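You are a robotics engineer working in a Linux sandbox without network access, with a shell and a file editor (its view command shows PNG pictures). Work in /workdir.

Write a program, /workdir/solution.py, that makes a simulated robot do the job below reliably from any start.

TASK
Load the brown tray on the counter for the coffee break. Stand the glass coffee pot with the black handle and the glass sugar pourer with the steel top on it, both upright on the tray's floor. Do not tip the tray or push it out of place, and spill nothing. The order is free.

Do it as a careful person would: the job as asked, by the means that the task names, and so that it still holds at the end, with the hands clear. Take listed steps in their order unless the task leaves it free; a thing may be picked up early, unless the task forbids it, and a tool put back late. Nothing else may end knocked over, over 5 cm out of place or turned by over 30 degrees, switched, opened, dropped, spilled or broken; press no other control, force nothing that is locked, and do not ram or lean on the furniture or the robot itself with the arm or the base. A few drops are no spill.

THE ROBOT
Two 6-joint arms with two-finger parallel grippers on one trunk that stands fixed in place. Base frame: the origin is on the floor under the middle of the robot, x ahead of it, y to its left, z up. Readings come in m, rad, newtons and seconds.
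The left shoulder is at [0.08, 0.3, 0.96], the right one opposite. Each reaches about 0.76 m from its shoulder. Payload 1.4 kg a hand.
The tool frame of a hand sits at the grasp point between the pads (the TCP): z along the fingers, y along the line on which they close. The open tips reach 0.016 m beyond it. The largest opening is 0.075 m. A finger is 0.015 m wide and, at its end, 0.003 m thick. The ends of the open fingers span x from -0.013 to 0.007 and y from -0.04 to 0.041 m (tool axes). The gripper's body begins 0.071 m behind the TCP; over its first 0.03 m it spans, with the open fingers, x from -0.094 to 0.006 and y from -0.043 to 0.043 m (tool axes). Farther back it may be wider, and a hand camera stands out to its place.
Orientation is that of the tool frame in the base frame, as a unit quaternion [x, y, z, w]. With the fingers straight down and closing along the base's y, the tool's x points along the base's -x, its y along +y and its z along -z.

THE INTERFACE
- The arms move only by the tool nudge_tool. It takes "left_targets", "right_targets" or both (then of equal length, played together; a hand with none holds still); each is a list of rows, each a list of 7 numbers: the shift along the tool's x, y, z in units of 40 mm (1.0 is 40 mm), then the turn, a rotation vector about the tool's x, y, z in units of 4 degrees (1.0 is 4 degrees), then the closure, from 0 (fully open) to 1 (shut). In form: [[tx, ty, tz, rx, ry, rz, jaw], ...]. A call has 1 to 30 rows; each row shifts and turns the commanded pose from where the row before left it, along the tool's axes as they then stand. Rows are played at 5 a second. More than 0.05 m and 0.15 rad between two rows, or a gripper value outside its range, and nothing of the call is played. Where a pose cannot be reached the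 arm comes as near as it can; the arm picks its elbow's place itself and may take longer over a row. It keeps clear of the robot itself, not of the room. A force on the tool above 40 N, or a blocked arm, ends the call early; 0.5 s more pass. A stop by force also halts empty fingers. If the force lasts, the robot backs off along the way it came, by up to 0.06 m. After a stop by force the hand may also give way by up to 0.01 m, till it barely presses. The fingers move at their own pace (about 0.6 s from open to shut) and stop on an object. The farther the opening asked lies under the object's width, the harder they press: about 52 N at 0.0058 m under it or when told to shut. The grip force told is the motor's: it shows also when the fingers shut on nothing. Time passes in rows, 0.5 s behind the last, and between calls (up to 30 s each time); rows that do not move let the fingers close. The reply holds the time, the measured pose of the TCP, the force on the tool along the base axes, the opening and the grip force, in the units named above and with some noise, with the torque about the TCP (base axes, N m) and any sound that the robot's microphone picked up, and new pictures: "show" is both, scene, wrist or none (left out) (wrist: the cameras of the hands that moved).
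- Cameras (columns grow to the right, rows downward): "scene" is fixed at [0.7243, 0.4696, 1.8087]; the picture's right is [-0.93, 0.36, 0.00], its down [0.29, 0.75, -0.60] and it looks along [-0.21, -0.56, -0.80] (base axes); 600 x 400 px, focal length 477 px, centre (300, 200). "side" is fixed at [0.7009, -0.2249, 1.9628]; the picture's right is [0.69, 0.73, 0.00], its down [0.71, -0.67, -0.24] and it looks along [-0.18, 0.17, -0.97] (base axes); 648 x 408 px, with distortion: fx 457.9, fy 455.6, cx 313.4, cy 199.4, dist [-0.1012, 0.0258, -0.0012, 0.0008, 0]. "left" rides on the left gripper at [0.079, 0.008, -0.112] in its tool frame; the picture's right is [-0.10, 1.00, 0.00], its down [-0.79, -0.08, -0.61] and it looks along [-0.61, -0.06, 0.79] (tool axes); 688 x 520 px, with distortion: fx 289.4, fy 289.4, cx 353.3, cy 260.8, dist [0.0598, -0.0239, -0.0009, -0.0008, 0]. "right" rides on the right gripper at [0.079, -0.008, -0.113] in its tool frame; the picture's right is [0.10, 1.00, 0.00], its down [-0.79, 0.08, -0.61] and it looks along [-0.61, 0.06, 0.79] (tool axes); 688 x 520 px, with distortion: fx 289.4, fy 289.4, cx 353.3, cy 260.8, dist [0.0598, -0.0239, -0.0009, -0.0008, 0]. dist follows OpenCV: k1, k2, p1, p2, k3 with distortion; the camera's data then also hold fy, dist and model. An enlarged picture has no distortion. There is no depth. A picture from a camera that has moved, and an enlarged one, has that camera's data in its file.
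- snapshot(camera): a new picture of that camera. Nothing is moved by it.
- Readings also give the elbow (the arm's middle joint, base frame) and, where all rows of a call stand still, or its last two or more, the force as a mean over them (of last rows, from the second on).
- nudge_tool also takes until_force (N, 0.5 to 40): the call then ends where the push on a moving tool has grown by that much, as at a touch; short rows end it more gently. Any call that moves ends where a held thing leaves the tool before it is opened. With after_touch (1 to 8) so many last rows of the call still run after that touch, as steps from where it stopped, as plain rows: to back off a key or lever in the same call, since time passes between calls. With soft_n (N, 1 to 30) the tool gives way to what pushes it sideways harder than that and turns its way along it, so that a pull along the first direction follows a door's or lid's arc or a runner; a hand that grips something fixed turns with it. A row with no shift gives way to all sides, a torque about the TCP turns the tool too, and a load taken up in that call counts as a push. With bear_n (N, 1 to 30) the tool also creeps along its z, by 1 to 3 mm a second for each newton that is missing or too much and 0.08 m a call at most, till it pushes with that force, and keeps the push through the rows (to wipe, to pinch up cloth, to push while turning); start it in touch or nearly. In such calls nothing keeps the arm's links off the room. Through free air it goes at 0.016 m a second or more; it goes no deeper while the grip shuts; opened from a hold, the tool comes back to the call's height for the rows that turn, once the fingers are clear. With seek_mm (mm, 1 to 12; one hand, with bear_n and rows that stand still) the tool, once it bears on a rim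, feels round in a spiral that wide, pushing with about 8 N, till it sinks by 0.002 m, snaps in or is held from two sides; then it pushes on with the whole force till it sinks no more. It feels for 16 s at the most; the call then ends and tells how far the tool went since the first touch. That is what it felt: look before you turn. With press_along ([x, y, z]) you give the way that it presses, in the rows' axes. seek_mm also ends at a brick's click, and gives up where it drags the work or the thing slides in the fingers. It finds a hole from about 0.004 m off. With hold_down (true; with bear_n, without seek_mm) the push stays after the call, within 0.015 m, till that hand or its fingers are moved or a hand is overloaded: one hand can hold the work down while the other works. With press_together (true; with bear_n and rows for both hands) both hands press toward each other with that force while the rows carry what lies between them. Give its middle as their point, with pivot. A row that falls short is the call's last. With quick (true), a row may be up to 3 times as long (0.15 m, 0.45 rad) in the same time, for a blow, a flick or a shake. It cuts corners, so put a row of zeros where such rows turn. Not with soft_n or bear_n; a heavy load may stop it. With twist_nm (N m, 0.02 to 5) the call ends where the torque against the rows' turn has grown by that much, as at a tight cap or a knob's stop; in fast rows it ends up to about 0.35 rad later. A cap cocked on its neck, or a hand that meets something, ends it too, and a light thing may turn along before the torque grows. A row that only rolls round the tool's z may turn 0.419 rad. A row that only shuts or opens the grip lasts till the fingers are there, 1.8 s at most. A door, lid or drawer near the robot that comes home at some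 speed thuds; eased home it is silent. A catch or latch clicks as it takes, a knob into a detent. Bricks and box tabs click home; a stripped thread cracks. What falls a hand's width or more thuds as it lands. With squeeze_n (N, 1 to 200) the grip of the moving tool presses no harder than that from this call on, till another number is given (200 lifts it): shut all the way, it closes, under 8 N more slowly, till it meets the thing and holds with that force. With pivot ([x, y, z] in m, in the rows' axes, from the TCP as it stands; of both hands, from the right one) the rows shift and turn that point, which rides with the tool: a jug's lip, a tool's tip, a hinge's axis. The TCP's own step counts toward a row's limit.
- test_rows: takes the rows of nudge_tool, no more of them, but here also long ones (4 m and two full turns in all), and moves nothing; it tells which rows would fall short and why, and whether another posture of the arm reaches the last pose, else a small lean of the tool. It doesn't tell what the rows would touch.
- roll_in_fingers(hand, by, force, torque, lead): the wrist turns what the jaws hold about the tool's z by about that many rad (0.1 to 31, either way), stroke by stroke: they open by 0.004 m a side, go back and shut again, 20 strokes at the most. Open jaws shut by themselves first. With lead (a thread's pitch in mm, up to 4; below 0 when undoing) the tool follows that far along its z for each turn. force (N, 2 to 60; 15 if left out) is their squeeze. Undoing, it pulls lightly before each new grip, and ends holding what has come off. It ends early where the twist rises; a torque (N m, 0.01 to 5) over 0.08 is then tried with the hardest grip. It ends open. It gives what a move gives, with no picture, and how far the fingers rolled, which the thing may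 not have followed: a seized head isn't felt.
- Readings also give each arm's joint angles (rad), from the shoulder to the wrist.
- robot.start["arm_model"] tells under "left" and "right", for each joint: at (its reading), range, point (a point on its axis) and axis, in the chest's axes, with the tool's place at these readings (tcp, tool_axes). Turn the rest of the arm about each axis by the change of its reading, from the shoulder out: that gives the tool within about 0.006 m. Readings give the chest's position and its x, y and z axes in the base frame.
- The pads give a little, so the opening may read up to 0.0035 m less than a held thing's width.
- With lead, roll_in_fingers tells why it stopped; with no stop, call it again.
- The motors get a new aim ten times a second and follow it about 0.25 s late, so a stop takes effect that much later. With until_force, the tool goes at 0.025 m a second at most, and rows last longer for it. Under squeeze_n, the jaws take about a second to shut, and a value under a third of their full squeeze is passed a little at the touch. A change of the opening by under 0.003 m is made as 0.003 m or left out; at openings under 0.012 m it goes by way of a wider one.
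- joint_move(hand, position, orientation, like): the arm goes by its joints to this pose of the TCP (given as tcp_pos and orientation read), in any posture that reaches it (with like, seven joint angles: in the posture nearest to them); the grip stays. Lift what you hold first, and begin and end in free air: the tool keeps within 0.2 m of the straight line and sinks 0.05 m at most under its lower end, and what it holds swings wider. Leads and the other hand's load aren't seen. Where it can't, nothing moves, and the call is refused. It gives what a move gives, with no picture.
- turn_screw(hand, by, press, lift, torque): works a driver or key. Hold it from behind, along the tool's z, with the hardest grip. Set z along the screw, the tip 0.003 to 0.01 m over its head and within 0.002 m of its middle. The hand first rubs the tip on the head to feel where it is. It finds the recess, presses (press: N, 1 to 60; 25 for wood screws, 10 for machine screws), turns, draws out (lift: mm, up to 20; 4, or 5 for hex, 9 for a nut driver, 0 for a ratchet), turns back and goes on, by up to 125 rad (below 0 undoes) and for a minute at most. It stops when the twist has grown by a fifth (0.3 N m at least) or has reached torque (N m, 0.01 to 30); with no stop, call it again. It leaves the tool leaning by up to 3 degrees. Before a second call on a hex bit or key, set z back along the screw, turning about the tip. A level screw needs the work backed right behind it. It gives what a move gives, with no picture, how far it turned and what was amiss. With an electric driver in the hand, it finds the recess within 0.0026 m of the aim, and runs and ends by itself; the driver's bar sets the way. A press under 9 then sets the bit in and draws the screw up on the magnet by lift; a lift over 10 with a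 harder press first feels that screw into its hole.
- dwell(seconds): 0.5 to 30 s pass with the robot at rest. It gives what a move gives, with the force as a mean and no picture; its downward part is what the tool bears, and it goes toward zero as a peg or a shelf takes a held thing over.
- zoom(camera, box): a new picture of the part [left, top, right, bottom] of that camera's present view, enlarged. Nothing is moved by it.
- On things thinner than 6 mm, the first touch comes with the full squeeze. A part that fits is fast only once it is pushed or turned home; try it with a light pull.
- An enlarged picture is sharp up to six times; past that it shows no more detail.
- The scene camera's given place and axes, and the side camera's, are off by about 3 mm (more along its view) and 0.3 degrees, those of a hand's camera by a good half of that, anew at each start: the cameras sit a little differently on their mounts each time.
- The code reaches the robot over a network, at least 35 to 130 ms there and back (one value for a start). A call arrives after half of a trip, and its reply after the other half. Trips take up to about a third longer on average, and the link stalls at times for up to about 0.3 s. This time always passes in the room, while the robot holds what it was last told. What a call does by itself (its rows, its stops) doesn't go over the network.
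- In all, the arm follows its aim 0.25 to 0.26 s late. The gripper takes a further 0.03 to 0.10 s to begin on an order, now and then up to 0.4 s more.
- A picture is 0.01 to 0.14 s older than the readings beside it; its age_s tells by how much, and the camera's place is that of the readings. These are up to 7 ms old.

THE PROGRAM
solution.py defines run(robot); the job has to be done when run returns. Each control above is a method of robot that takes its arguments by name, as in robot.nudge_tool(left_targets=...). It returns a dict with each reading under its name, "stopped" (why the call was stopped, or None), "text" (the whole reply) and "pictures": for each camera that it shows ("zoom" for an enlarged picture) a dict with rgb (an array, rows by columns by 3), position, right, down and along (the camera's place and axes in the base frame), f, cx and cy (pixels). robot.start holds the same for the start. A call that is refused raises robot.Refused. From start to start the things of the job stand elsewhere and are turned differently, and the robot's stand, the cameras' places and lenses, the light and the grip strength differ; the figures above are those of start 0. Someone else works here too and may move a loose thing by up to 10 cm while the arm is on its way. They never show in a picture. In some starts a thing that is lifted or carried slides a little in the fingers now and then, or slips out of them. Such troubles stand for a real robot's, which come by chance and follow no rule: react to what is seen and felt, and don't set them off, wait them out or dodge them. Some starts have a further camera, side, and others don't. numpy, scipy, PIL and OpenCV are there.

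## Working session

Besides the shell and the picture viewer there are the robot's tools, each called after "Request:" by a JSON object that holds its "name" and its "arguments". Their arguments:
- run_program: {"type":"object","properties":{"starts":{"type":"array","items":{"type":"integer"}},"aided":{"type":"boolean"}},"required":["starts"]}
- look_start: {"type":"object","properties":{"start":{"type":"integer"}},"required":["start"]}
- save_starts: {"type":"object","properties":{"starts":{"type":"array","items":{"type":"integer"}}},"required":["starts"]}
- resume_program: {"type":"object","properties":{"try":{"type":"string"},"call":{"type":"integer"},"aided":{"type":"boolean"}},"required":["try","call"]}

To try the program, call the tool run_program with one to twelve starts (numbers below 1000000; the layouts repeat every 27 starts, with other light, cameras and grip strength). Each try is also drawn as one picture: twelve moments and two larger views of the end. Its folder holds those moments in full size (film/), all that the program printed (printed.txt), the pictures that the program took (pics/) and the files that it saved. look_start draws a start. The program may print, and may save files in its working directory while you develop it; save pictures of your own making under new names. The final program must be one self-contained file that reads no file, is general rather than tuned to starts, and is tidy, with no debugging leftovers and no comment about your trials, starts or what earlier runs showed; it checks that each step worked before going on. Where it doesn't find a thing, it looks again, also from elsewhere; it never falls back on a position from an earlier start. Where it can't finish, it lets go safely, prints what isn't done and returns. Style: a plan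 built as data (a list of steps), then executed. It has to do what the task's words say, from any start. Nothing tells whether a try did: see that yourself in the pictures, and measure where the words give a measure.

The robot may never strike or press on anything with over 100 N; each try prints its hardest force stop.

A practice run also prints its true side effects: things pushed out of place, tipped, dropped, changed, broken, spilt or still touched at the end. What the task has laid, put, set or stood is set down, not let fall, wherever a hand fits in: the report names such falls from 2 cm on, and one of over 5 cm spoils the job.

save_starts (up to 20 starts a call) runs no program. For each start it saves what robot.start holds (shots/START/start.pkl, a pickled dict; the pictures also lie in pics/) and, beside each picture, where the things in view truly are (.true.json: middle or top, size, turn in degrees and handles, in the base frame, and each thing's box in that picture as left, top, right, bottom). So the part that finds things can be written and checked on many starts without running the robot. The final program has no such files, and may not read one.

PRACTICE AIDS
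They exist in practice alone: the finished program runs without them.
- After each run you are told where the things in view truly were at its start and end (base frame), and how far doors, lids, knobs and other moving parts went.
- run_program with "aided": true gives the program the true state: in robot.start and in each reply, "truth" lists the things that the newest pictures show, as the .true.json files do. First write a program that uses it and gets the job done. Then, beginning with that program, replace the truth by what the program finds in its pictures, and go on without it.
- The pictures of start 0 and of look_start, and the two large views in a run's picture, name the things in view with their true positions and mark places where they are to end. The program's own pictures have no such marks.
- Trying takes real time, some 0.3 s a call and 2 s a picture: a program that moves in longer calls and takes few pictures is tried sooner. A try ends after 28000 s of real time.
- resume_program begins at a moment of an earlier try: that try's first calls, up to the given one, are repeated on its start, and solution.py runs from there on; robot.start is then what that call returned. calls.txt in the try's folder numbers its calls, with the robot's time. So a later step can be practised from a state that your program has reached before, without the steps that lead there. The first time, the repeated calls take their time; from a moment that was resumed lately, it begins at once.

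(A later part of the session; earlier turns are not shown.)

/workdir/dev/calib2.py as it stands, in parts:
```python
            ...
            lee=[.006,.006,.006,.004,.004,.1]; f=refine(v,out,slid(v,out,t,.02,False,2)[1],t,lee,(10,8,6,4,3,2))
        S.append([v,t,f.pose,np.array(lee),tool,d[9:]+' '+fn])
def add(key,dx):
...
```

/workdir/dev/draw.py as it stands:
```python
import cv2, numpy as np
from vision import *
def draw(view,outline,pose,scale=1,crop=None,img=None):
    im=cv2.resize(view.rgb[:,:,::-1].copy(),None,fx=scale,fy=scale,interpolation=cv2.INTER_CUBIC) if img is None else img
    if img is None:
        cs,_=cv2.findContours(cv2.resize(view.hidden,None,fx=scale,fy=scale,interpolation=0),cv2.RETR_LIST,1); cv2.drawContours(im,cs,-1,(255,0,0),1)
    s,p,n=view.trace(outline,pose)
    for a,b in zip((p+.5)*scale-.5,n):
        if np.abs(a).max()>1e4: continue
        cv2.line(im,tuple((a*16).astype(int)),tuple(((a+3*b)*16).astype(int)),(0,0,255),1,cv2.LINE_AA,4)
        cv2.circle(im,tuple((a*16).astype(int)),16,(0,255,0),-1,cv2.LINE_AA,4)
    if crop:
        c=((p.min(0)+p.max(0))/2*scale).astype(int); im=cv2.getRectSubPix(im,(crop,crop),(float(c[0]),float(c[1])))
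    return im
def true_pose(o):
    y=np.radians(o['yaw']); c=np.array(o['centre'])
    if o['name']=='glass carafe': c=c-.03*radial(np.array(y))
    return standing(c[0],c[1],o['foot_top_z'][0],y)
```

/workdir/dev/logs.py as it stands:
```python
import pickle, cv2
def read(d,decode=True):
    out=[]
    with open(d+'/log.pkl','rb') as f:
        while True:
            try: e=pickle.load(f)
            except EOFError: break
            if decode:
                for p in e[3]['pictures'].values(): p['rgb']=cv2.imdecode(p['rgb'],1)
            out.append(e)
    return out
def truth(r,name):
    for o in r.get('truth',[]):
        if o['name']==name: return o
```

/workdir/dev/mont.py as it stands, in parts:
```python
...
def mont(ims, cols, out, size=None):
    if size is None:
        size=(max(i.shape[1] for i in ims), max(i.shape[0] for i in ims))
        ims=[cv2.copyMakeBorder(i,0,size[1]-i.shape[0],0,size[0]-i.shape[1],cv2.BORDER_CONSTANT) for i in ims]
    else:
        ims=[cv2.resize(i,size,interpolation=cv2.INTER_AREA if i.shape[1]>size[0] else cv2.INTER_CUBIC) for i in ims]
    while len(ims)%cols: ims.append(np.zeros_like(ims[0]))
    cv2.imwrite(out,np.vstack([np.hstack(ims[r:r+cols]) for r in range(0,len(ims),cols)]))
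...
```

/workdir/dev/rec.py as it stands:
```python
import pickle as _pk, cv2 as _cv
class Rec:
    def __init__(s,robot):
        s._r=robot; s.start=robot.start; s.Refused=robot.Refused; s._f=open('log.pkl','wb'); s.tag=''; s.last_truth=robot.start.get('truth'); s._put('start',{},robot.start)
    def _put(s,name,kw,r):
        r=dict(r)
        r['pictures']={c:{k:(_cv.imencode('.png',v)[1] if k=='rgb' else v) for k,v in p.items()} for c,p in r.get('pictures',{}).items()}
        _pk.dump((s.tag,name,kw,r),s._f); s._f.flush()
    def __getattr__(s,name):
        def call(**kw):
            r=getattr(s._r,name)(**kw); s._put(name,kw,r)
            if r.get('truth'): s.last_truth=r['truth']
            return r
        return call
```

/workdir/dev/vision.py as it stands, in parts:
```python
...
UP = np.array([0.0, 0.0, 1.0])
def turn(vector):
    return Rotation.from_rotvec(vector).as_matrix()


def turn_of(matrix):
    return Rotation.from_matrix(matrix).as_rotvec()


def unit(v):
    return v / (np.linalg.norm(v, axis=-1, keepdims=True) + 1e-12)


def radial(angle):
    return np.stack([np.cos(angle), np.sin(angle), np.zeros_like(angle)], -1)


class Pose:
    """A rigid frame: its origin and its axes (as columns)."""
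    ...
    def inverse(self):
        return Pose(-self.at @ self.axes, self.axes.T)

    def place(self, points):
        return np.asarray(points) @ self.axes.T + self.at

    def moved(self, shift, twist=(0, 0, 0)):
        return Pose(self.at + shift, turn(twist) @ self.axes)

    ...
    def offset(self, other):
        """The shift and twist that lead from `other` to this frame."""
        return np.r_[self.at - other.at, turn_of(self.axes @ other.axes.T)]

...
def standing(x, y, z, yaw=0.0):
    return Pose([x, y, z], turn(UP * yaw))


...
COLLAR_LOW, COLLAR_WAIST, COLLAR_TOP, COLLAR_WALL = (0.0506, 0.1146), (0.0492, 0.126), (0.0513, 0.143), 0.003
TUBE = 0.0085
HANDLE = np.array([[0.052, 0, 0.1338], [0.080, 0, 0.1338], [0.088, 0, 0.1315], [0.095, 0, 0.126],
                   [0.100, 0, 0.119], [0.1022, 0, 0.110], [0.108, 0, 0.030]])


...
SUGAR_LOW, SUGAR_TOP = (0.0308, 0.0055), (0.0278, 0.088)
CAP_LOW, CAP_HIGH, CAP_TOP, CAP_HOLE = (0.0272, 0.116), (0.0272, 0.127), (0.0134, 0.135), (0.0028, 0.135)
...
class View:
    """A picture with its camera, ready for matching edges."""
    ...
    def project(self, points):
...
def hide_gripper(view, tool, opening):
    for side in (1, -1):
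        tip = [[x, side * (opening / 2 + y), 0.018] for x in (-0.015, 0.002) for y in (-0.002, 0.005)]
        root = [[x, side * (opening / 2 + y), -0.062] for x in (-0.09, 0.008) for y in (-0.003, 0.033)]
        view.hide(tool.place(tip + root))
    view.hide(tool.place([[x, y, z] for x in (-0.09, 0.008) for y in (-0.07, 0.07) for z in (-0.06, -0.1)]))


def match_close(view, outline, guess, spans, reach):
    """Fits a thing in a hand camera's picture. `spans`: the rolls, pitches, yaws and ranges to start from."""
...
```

```bash
top -b -n1 | head -12; cat /tmp/bash_jobs.1000/60ea63054f43/std*; free -m
```

```text
top - 00:25:22 up 44 min,  0 users,  load average: 0.09, 1.64, 1.56
Tasks: 81 total, 1 running, 80 sleep, 0 d-sleep, 0 stopped, 0 zombie
%Cpu(s):  0.0 us,  2.4 sy,  0.0 ni, 95.2 id,  0.0 wa,  0.0 hi,  0.0 si,  2.4 st 
MiB Mem :   3984.7 total,   3638.7 free,    315.7 used,    247.8 buff/cache     
MiB Swap:      0.0 total,      0.0 free,      0.0 used.   3669.1 avail Mem 

  PID USER      PR  NI    VIRT    RES    SHR S  %CPU  %MEM     TIME+ COMMAND
 1821 root      20   0       0      0      0 I   5.0   0.0   0:00.37 kworker/0+
    1 root      10 -10   64844  12840   9928 S   0.0   0.3   0:12.65 process_a+
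    2 root      20   0       0      0      0 S   0.0   0.0   0:00.00 kthreadd
    3 root      20   0       0      0      0 S   0.0   0.0   0:00.00 pool_work+
    4 root       0 -20       0      0      0 I   0.0   0.0   0:00.00 kworker/R+
q 0.6792709680433406
COLLAR_LOW [0.0507, 0.1148]
COLLAR_WAIST [0.0473, 0.126]
COLLAR_TOP [0.0511, 0.143]
COLLAR_WALL 0.0027
TUBE 0.0084
HANDLE [[0.052, 0.0, 0.1339], [0.08, 0.0, 0.1337], [0.088, 0.0, 0.1314], [0.095, 0.0, 0.1268], [0.0999, 0.0, 0.119], [0.1018, 0.0, 0.11], [0.1078, 0.0, 0.0319]]
fixed mean [-1.6  0.2 -1.5 -0.  -0.   0.1] std [2.9 2.9 2.2 0.  0.1 0.2] [0.81, 0.8, 0.69, 0.54, 0.79, 0.81, 0.72, 0.63, 0.72, 0.81, 0.69, 0.69, 0.77, 0.77, 0.73, 0.75]
               total        used        free      shared  buff/cache   available
Mem:            3984         315        3638          13         248        3669
Swap:              0           0           0
```

```bash
cd /workdir; cat /tmp/bash_jobs.1000/60ea63054f43/stderr; sed -i 's/^        S.append(\[v,t,f.pose,np.array/        v.maps={}\n&/' dev/calib2.py; tail -24 /tmp/s.txt | awk 'NR%3==2'; time timeout 400 python3 dev/calib2.py 'sugar pourer'
```

```text
start0 nudge_tool [ 4.8  2.4 -6.   2.6  1.6  0.3] 0.62
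start1 nudge_tool [  8.1 -14.1   4.3  -5.5  -1.8   3.1] 0.59
start15 nudge_tool [-6.5 -4.2 12.9 -3.1 -2.8 -0.3] 0.64
start19 nudge_tool [ 6.1  1.  -8.5  4.3  1.7 -0.4] 0.7
start24 nudge_tool [  3.6  -0.3 -12.5   3.8   2.3  -0.7] 0.68
start28 nudge_tool [-3.5 -3.2  8.6 -5.6 -2.   1.6] 0.69
start4 nudge_tool [ 10.    6.2 -20.2   2.3   3.9  -1.1] 0.69
start7 nudge_tool [  2.6   0.8 -21.3   4.6   4.1  -0.3] 0.68
q 0.6174027334779968
GLASS_FOOT [0.032, 0.0]
GLASS_LOW [0.0342, 0.004]
GLASS_HIGH [0.0296, 0.09]
SUGAR_LOW [0.0299, 0.0044]
SUGAR_TOP [0.0277, 0.0857]
CAP_LOW [0.0268, 0.1148]
CAP_HIGH [0.0271, 0.1249]
CAP_TOP [0.0132, 0.135]
CAP_HOLE [0.0029, 0.1349]
fixed mean [ 0.7  0.6 -1.   0.  -0.  -0.2] std [3.5 3.2 2.4 0.1 0.1 0.4] [0.63, 0.52, 0.47, 0.56, 0.64, 0.48, 0.57, 0.57, 0.58, 0.61, 0.6, 0.57, 0.56, 0.48, 0.52, 0.45]
start0 nudge_tool [-4.6 -0.   6.7  0.  -1.7 -0. ] 0.64
start0 nudge_tool [-4.3  0.9  7.   0.2 -1.9  0.1] 0.68
start0 zoom [-4.   1.2  7.  -0.  -1.8  0. ] 0.65
start1 nudge_tool [-0.3  0.6  4.4 -3.2 -0.7 -0. ] 0.66
start1 nudge_tool [ 0.5 -0.4  4.  -3.3 -0.7 -0.2] 0.73
start1 zoom [ 0.1 -0.6  3.7 -3.3 -0.8  0. ] 0.77
start15 nudge_tool [ -1.5  -3.2 -11.5   0.2   1.8  -0. ] 0.65
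start15 nudge_tool [ -1.   -2.1 -10.5   0.2   2.    0.4] 0.66
start15 zoom [ -0.9  -1.2 -10.2   0.2   2.1   0. ] 0.66
start19 nudge_tool [ 0.7 -2.9 -5.3  1.8  1.4 -0. ] 0.68
start19 nudge_tool [ 0.3 -1.7 -5.3  2.   1.4 -0. ] 0.72
start19 zoom [ 0.8 -2.3 -4.8  2.1  1.7  0. ] 0.71
start24 nudge_tool [  6.5   1.4 -20.5   3.9   3.2   0. ] 0.62
start24 nudge_tool [  8.2   3.6 -18.6   4.1   3.9  -0. ] 0.58
start24 zoom [  8.3   3.7 -18.7   4.1   3.6   0. ] 0.64
start28 nudge_tool [-5.3  2.1  3.2 -3.3 -0.6 -0. ] 0.63
start28 nudge_tool [-5.3  1.6  2.5 -3.4 -0.7 -0.6] 0.72
start28 zoom [-5.9  0.8  2.2 -3.4 -1.1 -0. ] 0.75
start4 nudge_tool [ 0.   2.6  4.9  0.9 -1.3 -0. ] 0.6
start4 nudge_tool [ 0.3  2.   5.1  1.  -1.4 -0. ] 0.62
start4 zoom [ 0.5  2.   5.2  1.1 -1.2 -0. ] 0.63
start7 nudge_tool [-1.8 -2.9  4.1 -0.4 -0.9 -0. ] 0.6
start7 nudge_tool [-2.  -1.7  4.1 -0.5 -0.9  0. ] 0.62
start7 zoom [-2.4 -1.8  4.  -0.4 -1.1  0. ] 0.65
real	1m33.257s
user	1m30.754s
sys	0m2.286s
```

```bash
cd /workdir; python3 - <<'E'
import re
s=open('dev/vision.py').read()
s=re.sub(r"COLLAR_LOW, COLLAR_WAIST, COLLAR_TOP, COLLAR_WALL = .*","COLLAR_LOW, COLLAR_WAIST, COLLAR_TOP, COLLAR_WALL = (0.0507, 0.1148), (0.0478, 0.126), (0.0511, 0.143), 0.0027",s)
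s=re.sub(r"TUBE = 0.0085\nHANDLE = .*\n.*\n","""TUBE = 0.0084
HANDLE = np.array([[0.052, 0, 0.1338], [0.080, 0, 0.1338], [0.088, 0, 0.1314], [0.095, 0, 0.1268],
                   [0.100, 0, 0.119], [0.1018, 0, 0.110], [0.1078, 0, 0.0315]])
""",s)
s=re.sub(r"SUGAR_LOW, SUGAR_TOP = .*","SUGAR_LOW, SUGAR_TOP = (0.0299, 0.0044), (0.0277, 0.0857)",s)
s=re.sub(r"CAP_LOW, CAP_HIGH, CAP_TOP, CAP_HOLE = .*","CAP_LOW, CAP_HIGH, CAP_TOP, CAP_HOLE = (0.0268, 0.1148), (0.0271, 0.125), (0.0132, 0.135), (0.0029, 0.135)",s)
open('dev/vision.py','w').write(s)
E
cat > dev/arm.py <<'E'


# ---------------------------------------------------------------- arms

STIFFNESS = np.array([80.0, 80.0, 80.0, 20.0, 20.0, 20.0])


def tool_axes(heading, tilt):
    """Fingers pointing along `heading`, raised by `tilt` from straight down, closing level."""
    return turn(UP * heading) @ turn([0, -tilt, 0]) @ np.diag([-1.0, 1.0, -1.0])


class Arm:
    """One arm. `read` is what its motors tell, `skew` leads from there to where the tool truly is."""

    def __init__(self, robot, side):
        self.robot, self.side = robot, side
        model = robot.start["arm_model"][side]
        chest = Pose(robot.start["chest position"], np.transpose(robot.start["chest axes"]))
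        self.used = np.linalg.norm(model["axis"], axis=1) > 0.5
        self.rest, self.limits, points, axes = (np.array(model[k])[self.used] for k in ("at", "range", "point", "axis"))
        self.points, self.joint_axes = chest.place(points), unit(axes @ chest.axes.T)
        self.rest_tool = chest @ Pose(model["tcp"], np.transpose(model["tool_axes"]))
        self.skew, self.jaw = standing(0, 0, 0), 0.0
        self.take(robot.start)
        self.aim = self.read

    def take(self, reply):
        self.reply = reply
        value = {key[len(self.side) + 1:]: item for key, item in reply.items() if key.startswith(self.side + "_")}
        self.read = Pose(value["tcp_pos"], Rotation.from_quat(value["orientation"]).as_matrix())
        self.angles = np.array(value["joint angles"])[self.used]
        self.opening, self.force = value["width"], np.array(value["contact_force"])

    @property
    def pose(self):
        return self.read @ self.skew

    def forward(self, angles):
        """The tool's pose, the joints' places and the Jacobian at these angles."""
        frame, places, axes = standing(0, 0, 0), [], []
        for point, axis, spin in zip(self.points, self.joint_axes, turn(self.joint_axes * (angles - self.rest)[:, None])):
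            places.append(frame.place(point))
            axes.append(frame.axes @ axis)
            frame = frame @ Pose(point - spin @ point, spin)
        tool = frame @ self.rest_tool
        return tool, np.array(places), np.vstack([np.cross(axes, tool.at - places).T, np.transpose(axes)])

    def solve(self, goal, angles=None):
        """Joint angles for a tool pose, and by how far they miss it."""
        angles, weights = self.angles if angles is None else angles, np.repeat([1.0, 0.2], 3)
        for _ in range(40):
            tool, _, jacobian = self.forward(angles)
            miss, jacobian = goal.offset(tool) * weights, jacobian * weights[:, None]
            if np.linalg.norm(miss) < 3e-4:
                break
            step = jacobian.T @ np.linalg.solve(jacobian @ jacobian.T + 1e-4 * np.eye(6), miss)
            angles = np.clip(angles + step * min(1, 0.4 / np.abs(step).max()), *self.limits.T)
        return angles, np.linalg.norm(miss)

    def aim_for(self, goal, weight=0.0, centre=(0, 0, 0)):
        """The command that brings the tool to `goal` while it bears `weight` at `centre` (tool frame)."""
        wanted = goal @ self.skew.inverse()
        if not weight:
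            return wanted
        jacobian = self.forward(self.solve(wanted)[0])[2]
        lift = np.r_[UP, np.cross(goal.axes @ centre, UP)] * weight
        extra = jacobian @ (jacobian.T @ lift / STIFFNESS)
        return wanted.moved(extra[:3], extra[3:])

    def play(self, aims, pace=0.03, rest=0, **options):
        """Moves the command through `aims`, easing in and out. Gives why it was stopped, if it was."""
        knots = [self.aim, *aims]
        legs = [b.offset(a) for a, b in zip(knots, knots[1:])]
        run = np.r_[0, np.cumsum([max(np.linalg.norm(leg[:3]) / pace, np.linalg.norm(leg[3:]) / 0.1, 1e-6) for leg in legs])]
        count = int(np.ceil(1.3 * run[-1]))
        share = np.arange(1, count + 1) / count
        rows = []
        for at in run[-1] * (share - 0.3 * np.sin(2 * np.pi * share) / (2 * np.pi)):
            index = min(np.searchsorted(run, at), len(legs)) - 1
            step = legs[index] * (at - run[index]) / (run[index + 1] - run[index])
            aim = knots[index].moved(step[:3], step[3:])
            local = self.aim.inverse() @ aim
            rows.append([*(local.at / 0.04).tolist(), *(np.degrees(turn_of(local.axes)) / 4).tolist(), self.jaw])
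            self.aim = aim
        rows += [[0.0] * 6 + [self.jaw]] * rest
        for first in range(0, len(rows), 30):
            self.take(self.robot.nudge_tool(**{self.side + "_targets": rows[first:first + 30]}, **options))
            if self.reply["stopped"]:
                self.aim = self.read
                return self.reply["stopped"]
        return None

    def trim(self, goal, within=0.0015, tries=3):
        """Takes out what friction and load leave between the tool and `goal`."""
        for _ in range(tries):
            miss = goal.offset(self.pose)
            if np.linalg.norm(miss[:3]) < within and np.linalg.norm(miss[3:]) < 10 * within:
                break
            self.play([self.aim.moved(miss[:3], miss[3:])], 0.01)

    def grip(self, jaw, **options):
        self.jaw = jaw
        return self.play([self.aim], rest=1, **options)

    def view(self):
        view = View(self.robot.snapshot(camera=self.side)["pictures"][self.side], 1.2)
        hide_gripper(view, self.read, self.opening)
        view.camera = self.pose @ self.read.inverse() @ view.camera
        return view
E
cat > dev/exp_common.py <<'E'
np.set_printoptions(precision=1,suppress=True,linewidth=200)
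U=np.array([1e3,1e3,1e3,57.3,57.3,57.3])
def truth(r,name):
    for o in r.get('truth',[]):
        if o['name']==name: return o
def true_pose(o):
    y=np.radians(o['yaw']); c=np.array(o['centre'])
    if o['name']=='glass carafe': c=c-.03*radial(np.array(y))
    return standing(c[0],c[1],o['foot_top_z'][0],y)
def zoom_at(robot,cam,pt,rad):
    v=View(robot.start['pictures'][cam]); u=v.project(np.array(pt)); r=v.focal[0]*rad/np.linalg.norm(pt-v.camera.at)
    return robot.zoom(camera=cam,box=[int(max(0,u[0]-r)),int(max(0,u[1]-r)),int(min(v.size[0],u[0]+r)),int(min(v.size[1],u[1]+r))])
def ready(arms):
    for h in arms:
        y=h.read.at[1]
        h.play([Pose([min(.36,h.read.at[0]),y,1.0],h.read.axes),Pose([.36,y,1.03],tool_axes(0,np.radians(65)))],.035)
WIDE=([-5,-2.5,0,2.5,5],[-4,0,4],[-4,-2,0,2,4],[-.008,.008]); NARROW=([0],[-2,0,2],[-2,0,2],[0])
def look(h,out,t,wide):
    f=match_close(h.view(),out,t,WIDE if wide else NARROW,.045 if wide else .015)
    h.skew=h.read.inverse()@t@f.pose.inverse()@h.pose
    print('   look q %.2f skew'%f.quality,h.pose.offset(h.read)*U)
E
cat dev/vision.py dev/arm.py dev/rec.py dev/exp_common.py - > solution.py <<'E'
def run(robot):
    robot=Rec(robot); L=Arm(robot,'left'); ready([L]); name='glass carafe'; first=True
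    for r,z,tilt in ((.072,.134,75),(.072,.130,65),(.080,.125,70),(.072,.134,85),(.095,.095,65)):
        print('GRASP',r,z,tilt); robot.tag=f'{r} {z} {tilt}'
        grasp=Pose([r,0,z],tool_axes(np.pi,np.radians(tilt)))
        for back in (.11,.06,.06):
            t=true_pose(truth(robot.snapshot(camera='scene'),name))
            g=(t@grasp).moved(t.axes[:,0]*back); L.play([L.aim_for(g)],.025); L.trim(g,.003,1)
            t=true_pose(truth(robot.snapshot(camera='scene'),name)); look(L,pot_outline,t,first); first=False
        g=t@grasp; L.play([L.aim.moved(g.at-L.pose.at)],.012); L.trim(g); look(L,pot_outline,t,False); L.trim(g)
        L.grip(1.0); held=L.pose.inverse()@t; aim0=L.aim; g=L.pose
        def report(tag):
            f=match_close(L.view(),pot_outline,L.pose@held,([0],[-6,-3,0,3],[0],[0]),.02)
            o=truth(zoom_at(robot,'scene',(L.pose@held).place([.03,0,.07]),.13),name)
            d=f.pose.offset(L.pose@held)*U
            print('  ',tag,'w',L.opening,'F',L.force,'lag',L.read.offset(L.aim)*U,'q %.2f inhand'%f.quality,d[3:],'est lean %.1f'%np.degrees(f.pose.lean),'TRUE tilt',o['tilt'],'foot',o['foot_top_z'][0],'dq',np.degrees(L.angles-L.solve(L.aim)[0]))
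        report('shut')
        c=held.place([.005,0,.07]); up=g.moved(UP*.05)
        L.play([L.aim_for(g.moved(UP*.005),4.5,c),L.aim_for(up,4.5,c)],.008); report('lift')
        L.trim(up,.003,2); report('trim')
        L.play([L.aim.moved([0,-.05,0]),L.aim],.015,rest=10); report('sway')
        L.play([L.aim.moved(-UP*.045),aim0],.008); report('down')
        L.grip(0.0); L.play([L.aim.moved(t.axes[:,0]*.09)],.02)
E
```

```text
(no output)
```

Request:
{"name": "run_program", "arguments": {"starts": [7], "aided": true}}

```text
start 7: the program crashed; ended at 188 s after 190 calls; force stops 0; side effects: carafe tipped; carafe was dropped, not set down; picture: runs/008_start7/film.png
truly, at the start (base frame, m): glass carafe middle [0.602, 0.24, 0.982], turned 180.0 degrees; fruit tray middle [0.624, 0.041, 0.925], turned 176.0 degrees; sugar pourer middle [0.584, -0.148, 0.977], turned -95.0 degrees; dishwasher start key middle [0.474, -0.056, 0.826], slid to -0.0 (shut 0.0, open 0.002); dishwasher cancel key middle [0.474, 0.014, 0.826], slid to -0.0 (shut 0.0, open 0.002); spoon middle [0.726, -0.518, 0.751], turned -80.0 degrees
truly, at the end (base frame, m): glass carafe middle [0.231, 0.425, 0.046], turned 60.0 degrees; fruit tray middle [0.624, 0.038, 0.925], turned 177.0 degrees; sugar pourer middle [0.584, -0.148, 0.977], turned -95.0 degrees; dishwasher start key middle [0.473, -0.056, 0.826], slid to -0.0 (shut 0.0, open 0.002); dishwasher cancel key middle [0.473, 0.014, 0.826], slid to -0.0 (shut 0.0, open 0.002); spoon middle [0.726, -0.518, 0.751], turned -80.0 degrees
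truly, parts that move: dishwasher start key slides from 0 (shut) to 2 (open) mm: -0 at the start, -0 to -0 on the way, -0 at the end; dishwasher cancel key slides from 0 (shut) to 2 (open) mm: -0 at the start, -0 to -0 on the way, -0 at the end; carafe brewer lid turns from 0 (shut) to 75 (open) degrees: -0 at the start, -0 to -0 on the way, -0 at the end; carafe brewer twelve oz key slides from 0 (shut) to 2 (open) mm: -0 at the start, -0 to -0 on the way, -0 at the end; carafe brewer sixteen oz key slides from 0 (shut) to 2 (open) mm: -0 at the start, -0 to -0 on the way, -0 at the end; carafe brewer twenty-two oz key slides from 0 (shut) to 2 (open) mm: -0 at the start, -0 to -0 on the way, -0 at the end; pod brewer six oz key slides from 0 (shut) to 2 (open) mm: -0 at the start, -0 to -0 on the way, -0 at the end; pod brewer lid turns from 0 (shut) to 75 (open) degrees: -0 at the start, -0 to -0 on the way, -0 at the end
w [  0.7   5.7 -15.    7.    3.9  -0.4]
   look q 0.72 skew [ -0.3   1.9 -15.8   6.5   4.4  -0.9]
   look q 0.71 skew [  0.    1.9 -17.1   6.4   4.5  -0.9]
   look q 0.66 skew [  0.7   0.3 -17.5   5.8   4.8  -0.7]
   shut w 0.0171 F [ 1.8 -0.4 -0.5] lag [ 2.1 -1.5 -4.  -0.1  0.2 -0.1] q 0.67 inhand [-0.4  1.1  0.2] est lean 1.2 TRUE tilt 0 foot 0.91 dq [ 0.   0.8 -0.3 -0.2 -0.1  0.1]
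   lift w 0.0171 F [ 0.3  0.  -7.1] lag [ -3.   -0.4 -42.2   2.3   6.7  -0.8] q 0.63 inhand [-0.2  0.8  0.1] est lean 1.6 TRUE tilt 1 foot 0.949 dq [ 0.   2.   1.8  3.2 -0.9  0. ]
   trim w 0.0171 F [ 3.  -1.6 -5.2] lag [ -2.9  -0.8 -43.2   2.4   7.2  -0.9] q 0.64 inhand [-0.1  0.5  0.2] est lean 1.0 TRUE tilt 1 foot 0.955 dq [-0.2  2.3  1.4  3.9 -1.1 -0. ]
   sway w 0.0 F [ 0.3 -0.7  1.1] lag [0. 0. 0. 0. 0. 0.] q 0.15 inhand [ 3.1 -3.2  0.4] est lean 9.6 TRUE tilt 92 foot -0.051 dq [0. 0. 0. 0. 0. 0.]
   down w 0.0 F [ 5.8 -4.   1.6] lag [ 1.  -1.7 -2.3 -0.1 -0.1  0.1] q 0.12 inhand [ 1.5 -2.1 -1.9] est lean 2.8 TRUE tilt 92 foot -0.051 dq [ 0.1  0.4  0.  -0.4 -0.   0.2]
GRASP 0.072 0.134 85
   look q 0.00 skew [   7.9   22.3 -104.9   20.    39.3    3.2]
   look q 0.00 skew [ -72.3  107.9 -116.7  -54.3   18.6   23.8]
   look q 0.00 skew [ -81.9  158.3 -117.1  -55.2   21.2   25. ]
   look q 0.00 skew [-116.3  199.  -115.9  -58.    19.1   28.9]
Traceback (most recent call last):
  File "solution.py", line 517, in run
    report('shut')
    ~~~~~~^^^^^^^^
  File "solution.py", line 514, in report
    o=truth(zoom_at(robot,'scene',(L.pose@held).place([.03,0,.07]),.13),name)
            ~~~~~~~^^^^^^^^^^^^^^^^^^^^^^^^^^^^^^^^^^^^^^^^^^^^^^^^^^^^
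  File "solution.py", line 491, in zoom_at
    return robot.zoom(camera=cam,box=[int(max(0,u[0]-r)),int(max(0,u[1]-r)),int(min(v.size[0],u[0]+r)),int(min(v.size[1],u[1]+r))])
           ~~~~~~~~~~^^^^^^^^^^^^^^^^^^^^^^^^^^^^^^^^^^^^^^^^^^^^^^^^^^^^^^^^^^^^^^^^^^^^^^^^^^^^^^^^^^^^^^^^^^^^^^^^^^^^^^^^^^^^^^
  File "solution.py", line 476, in call
    r=getattr(s._r,name)(**kw); s._put(name,kw,r)
Refused: 468 is not a number from 0 to 400
```

```bash
cd /workdir; head -24 runs/008_start7/printed.txt; python3 - <<'E'
import sys; sys.path.insert(0,'dev')
from logs import *; from mont import mont
L=read('runs/008_start7'); ims=[]
for i,(tag,fn,kw,r) in enumerate(L):
    if fn=='nudge_tool' and r['stopped']: print(i,tag,r['time'],len(kw['left_targets']),r['stopped'],'|',[l for l in r['text'].split('\n') if not l.startswith(('left_','right_','chest','time'))])
    if fn=='zoom': ims.append((i,r['pictures']['zoom']['rgb'][:,:,::-1],L[i-1][3]['pictures']['left']['rgb'][:,:,::-1]))
print([i[0] for i in ims])
pick=[2,7,12,13]
mont([ims[k][1] for k in pick]+[ims[k][2] for k in pick],4,'view/a.png',(450,320))
E
```

```text
GRASP 0.072 0.134 75
   look q 0.68 skew [  3.    2.9 -22.6   4.9   4.    0.3]
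   look q 0.67 skew [  5.9  -0.4 -23.7   4.6   4.1   0.4]
   look q 0.67 skew [  6.2  -0.3 -23.8   4.5   4.1   0.4]
   look q 0.56 skew [  6.7  -1.1 -23.    4.1   4.3   0.3]
   shut w 0.0174 F [-2.6  0.2  0.3] lag [-2.4 -1.1  0.3 -0.2 -0.1  0. ] q 0.55 inhand [0.  0.1 0. ] est lean 0.1 TRUE tilt 0 foot 0.91 dq [ 0.3 -0.4  0.6 -0.2  0.3  0.1]
   lift w 0.0174 F [-0.5  0.7 -7.1] lag [ -3.5  -0.8 -54.7   1.4   8.6  -0.1] q 0.50 inhand [-0.1  3.2 -0.3] est lean 4.7 TRUE tilt 5 foot 0.935 dq [ 0.2  2.   2.3  4.4 -0.1 -0.1]
   trim w 0.0174 F [-3.9  0.8 -4.1] lag [ -0.2   0.8 -12.2   0.2   1.7  -0.1] q 0.52 inhand [-0.1  3.  -0.3] est lean 4.8 TRUE tilt 5 foot 0.935 dq [-0.2  0.7  0.5  0.5 -0.3  0. ]
   sway w 0.0174 F [ 4.6 -1.4 -1.4] lag [  2.9  -0.3 -16.2   0.1   2.1   0.1] q 0.52 inhand [-0.   3.2 -0.1] est lean 5.4 TRUE tilt 6 foot 0.929 dq [ 0.   1.7 -0.   0.5  0.1  0.2]
   down w 0.0174 F [-0.4 -1.5  0.9] lag [ 5.4 -0.6  7.3 -0.5 -1.   0.1] q 0.53 inhand [ 0.1  3.2 -0.1] est lean 2.3 TRUE tilt 3 foot 0.909 dq [-0.   0.7 -1.3 -0.4  0.   0.3]
GRASP 0.072 0.13 65
   look q 0.74 skew [ -0.7   2.3 -20.9   4.9   4.4   0.1]
   look q 0.62 skew [  1.1   0.2 -21.2   4.6   4.1  -0.1]
   look q 0.69 skew [ -1.    0.9 -22.1   4.6   4.3  -0.2]
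   look q 0.62 skew [  3.6  -0.7 -20.2   4.5   4.4   0.2]
   shut w 0.0176 F [ 3.5 -1.   1.2] lag [15.3 -1.8 24.7 -1.  -5.4  0.1] q 0.60 inhand [0.2 0.6 0.2] est lean 0.6 TRUE tilt 0 foot 0.91 dq [-0.   0.4 -1.7 -4.2  0.   0.2]
   lift w 0.0 F [-0.2 -0.3  0.6] lag [0. 0. 0. 0. 0. 0.] q 0.16 inhand [ 1.8 -0.2 -4. ] est lean 11.4 TRUE tilt 0 foot 0.91 dq [-0.  -0.  -0.2  0.2 -0.   0.1]
   trim w 0.0 F [-7.   1.1 -4.7] lag [-0.6  0.6  1.7 -0.  -0.4 -0.1] q 0.25 inhand [-1.1 -1.1 -0.9] est lean 1.2 TRUE tilt 0 foot 0.91 dq [-0.2 -0.3  0.4 -0.4 -0.4 -0.1]
   sway w 0.0 F [ 4.1 -1.5  3. ] lag [ 2.2 -1.1 -3.  -0.3  0.4  0.2] q 0.24 inhand [-0.8 -1.1 -1.8] est lean 0.9 TRUE tilt 0 foot 0.91 dq [ 0.1  0.8 -0.4  0.1  0.1  0.4]
   down w 0.0 F [ 0.6 -1.1  3.1] lag [ 2.8  1.8  8.9 -0.2 -1.6  0.8] q 0.30 inhand [ 0.4  2.8 -1.4] est lean 6.7 TRUE tilt 0 foot 0.91 dq [-0.  -0.4 -0.3 -1.   0.6  0.2]
GRASP 0.08 0.125 70
   look q 0.68 skew [  0.7   5.7 -15.    7.    3.9  -0.4]
   look q 0.72 skew [ -0.3   1.9 -15.8   6.5   4.4  -0.9]
   look q 0.71 skew [  0.    1.9 -17.1   6.4   4.5  -0.9]
25 0.072 0.134 75 25.3 2 stopped in row 2 (left hand): the arm was blocked; the commanded pose is now the measured one | ["left joints allow a turn about the tool's z of: [2.094, -1.92]", 'stops so far: 1', 'stopped in row 2 (left hand): the arm was blocked; the commanded pose is now the measured one']
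61 0.072 0.13 65 61.6 20 stopped in row 15 (left hand): the held thing left the tool; the commanded pose is now the measured one | ["left joints allow a turn about the tool's z of: [2.094, -1.92]", 'stops so far: 1', 'stopped in row 15 (left hand): the held thing left the tool; the commanded pose is now the measured one']
106 0.08 0.125 70 103.2 19 stopped in row 4 (left hand): the held thing left the tool; the commanded pose is now the measured one | ["left joints allow a turn about the tool's z of: [2.443, -1.571]", 'stops so far: 1', 'stopped in row 4 (left hand): the held thing left the tool; the commanded pose is now the measured one']
[21, 24, 28, 31, 34, 60, 63, 67, 70, 73, 99, 102, 105, 108, 111]
```

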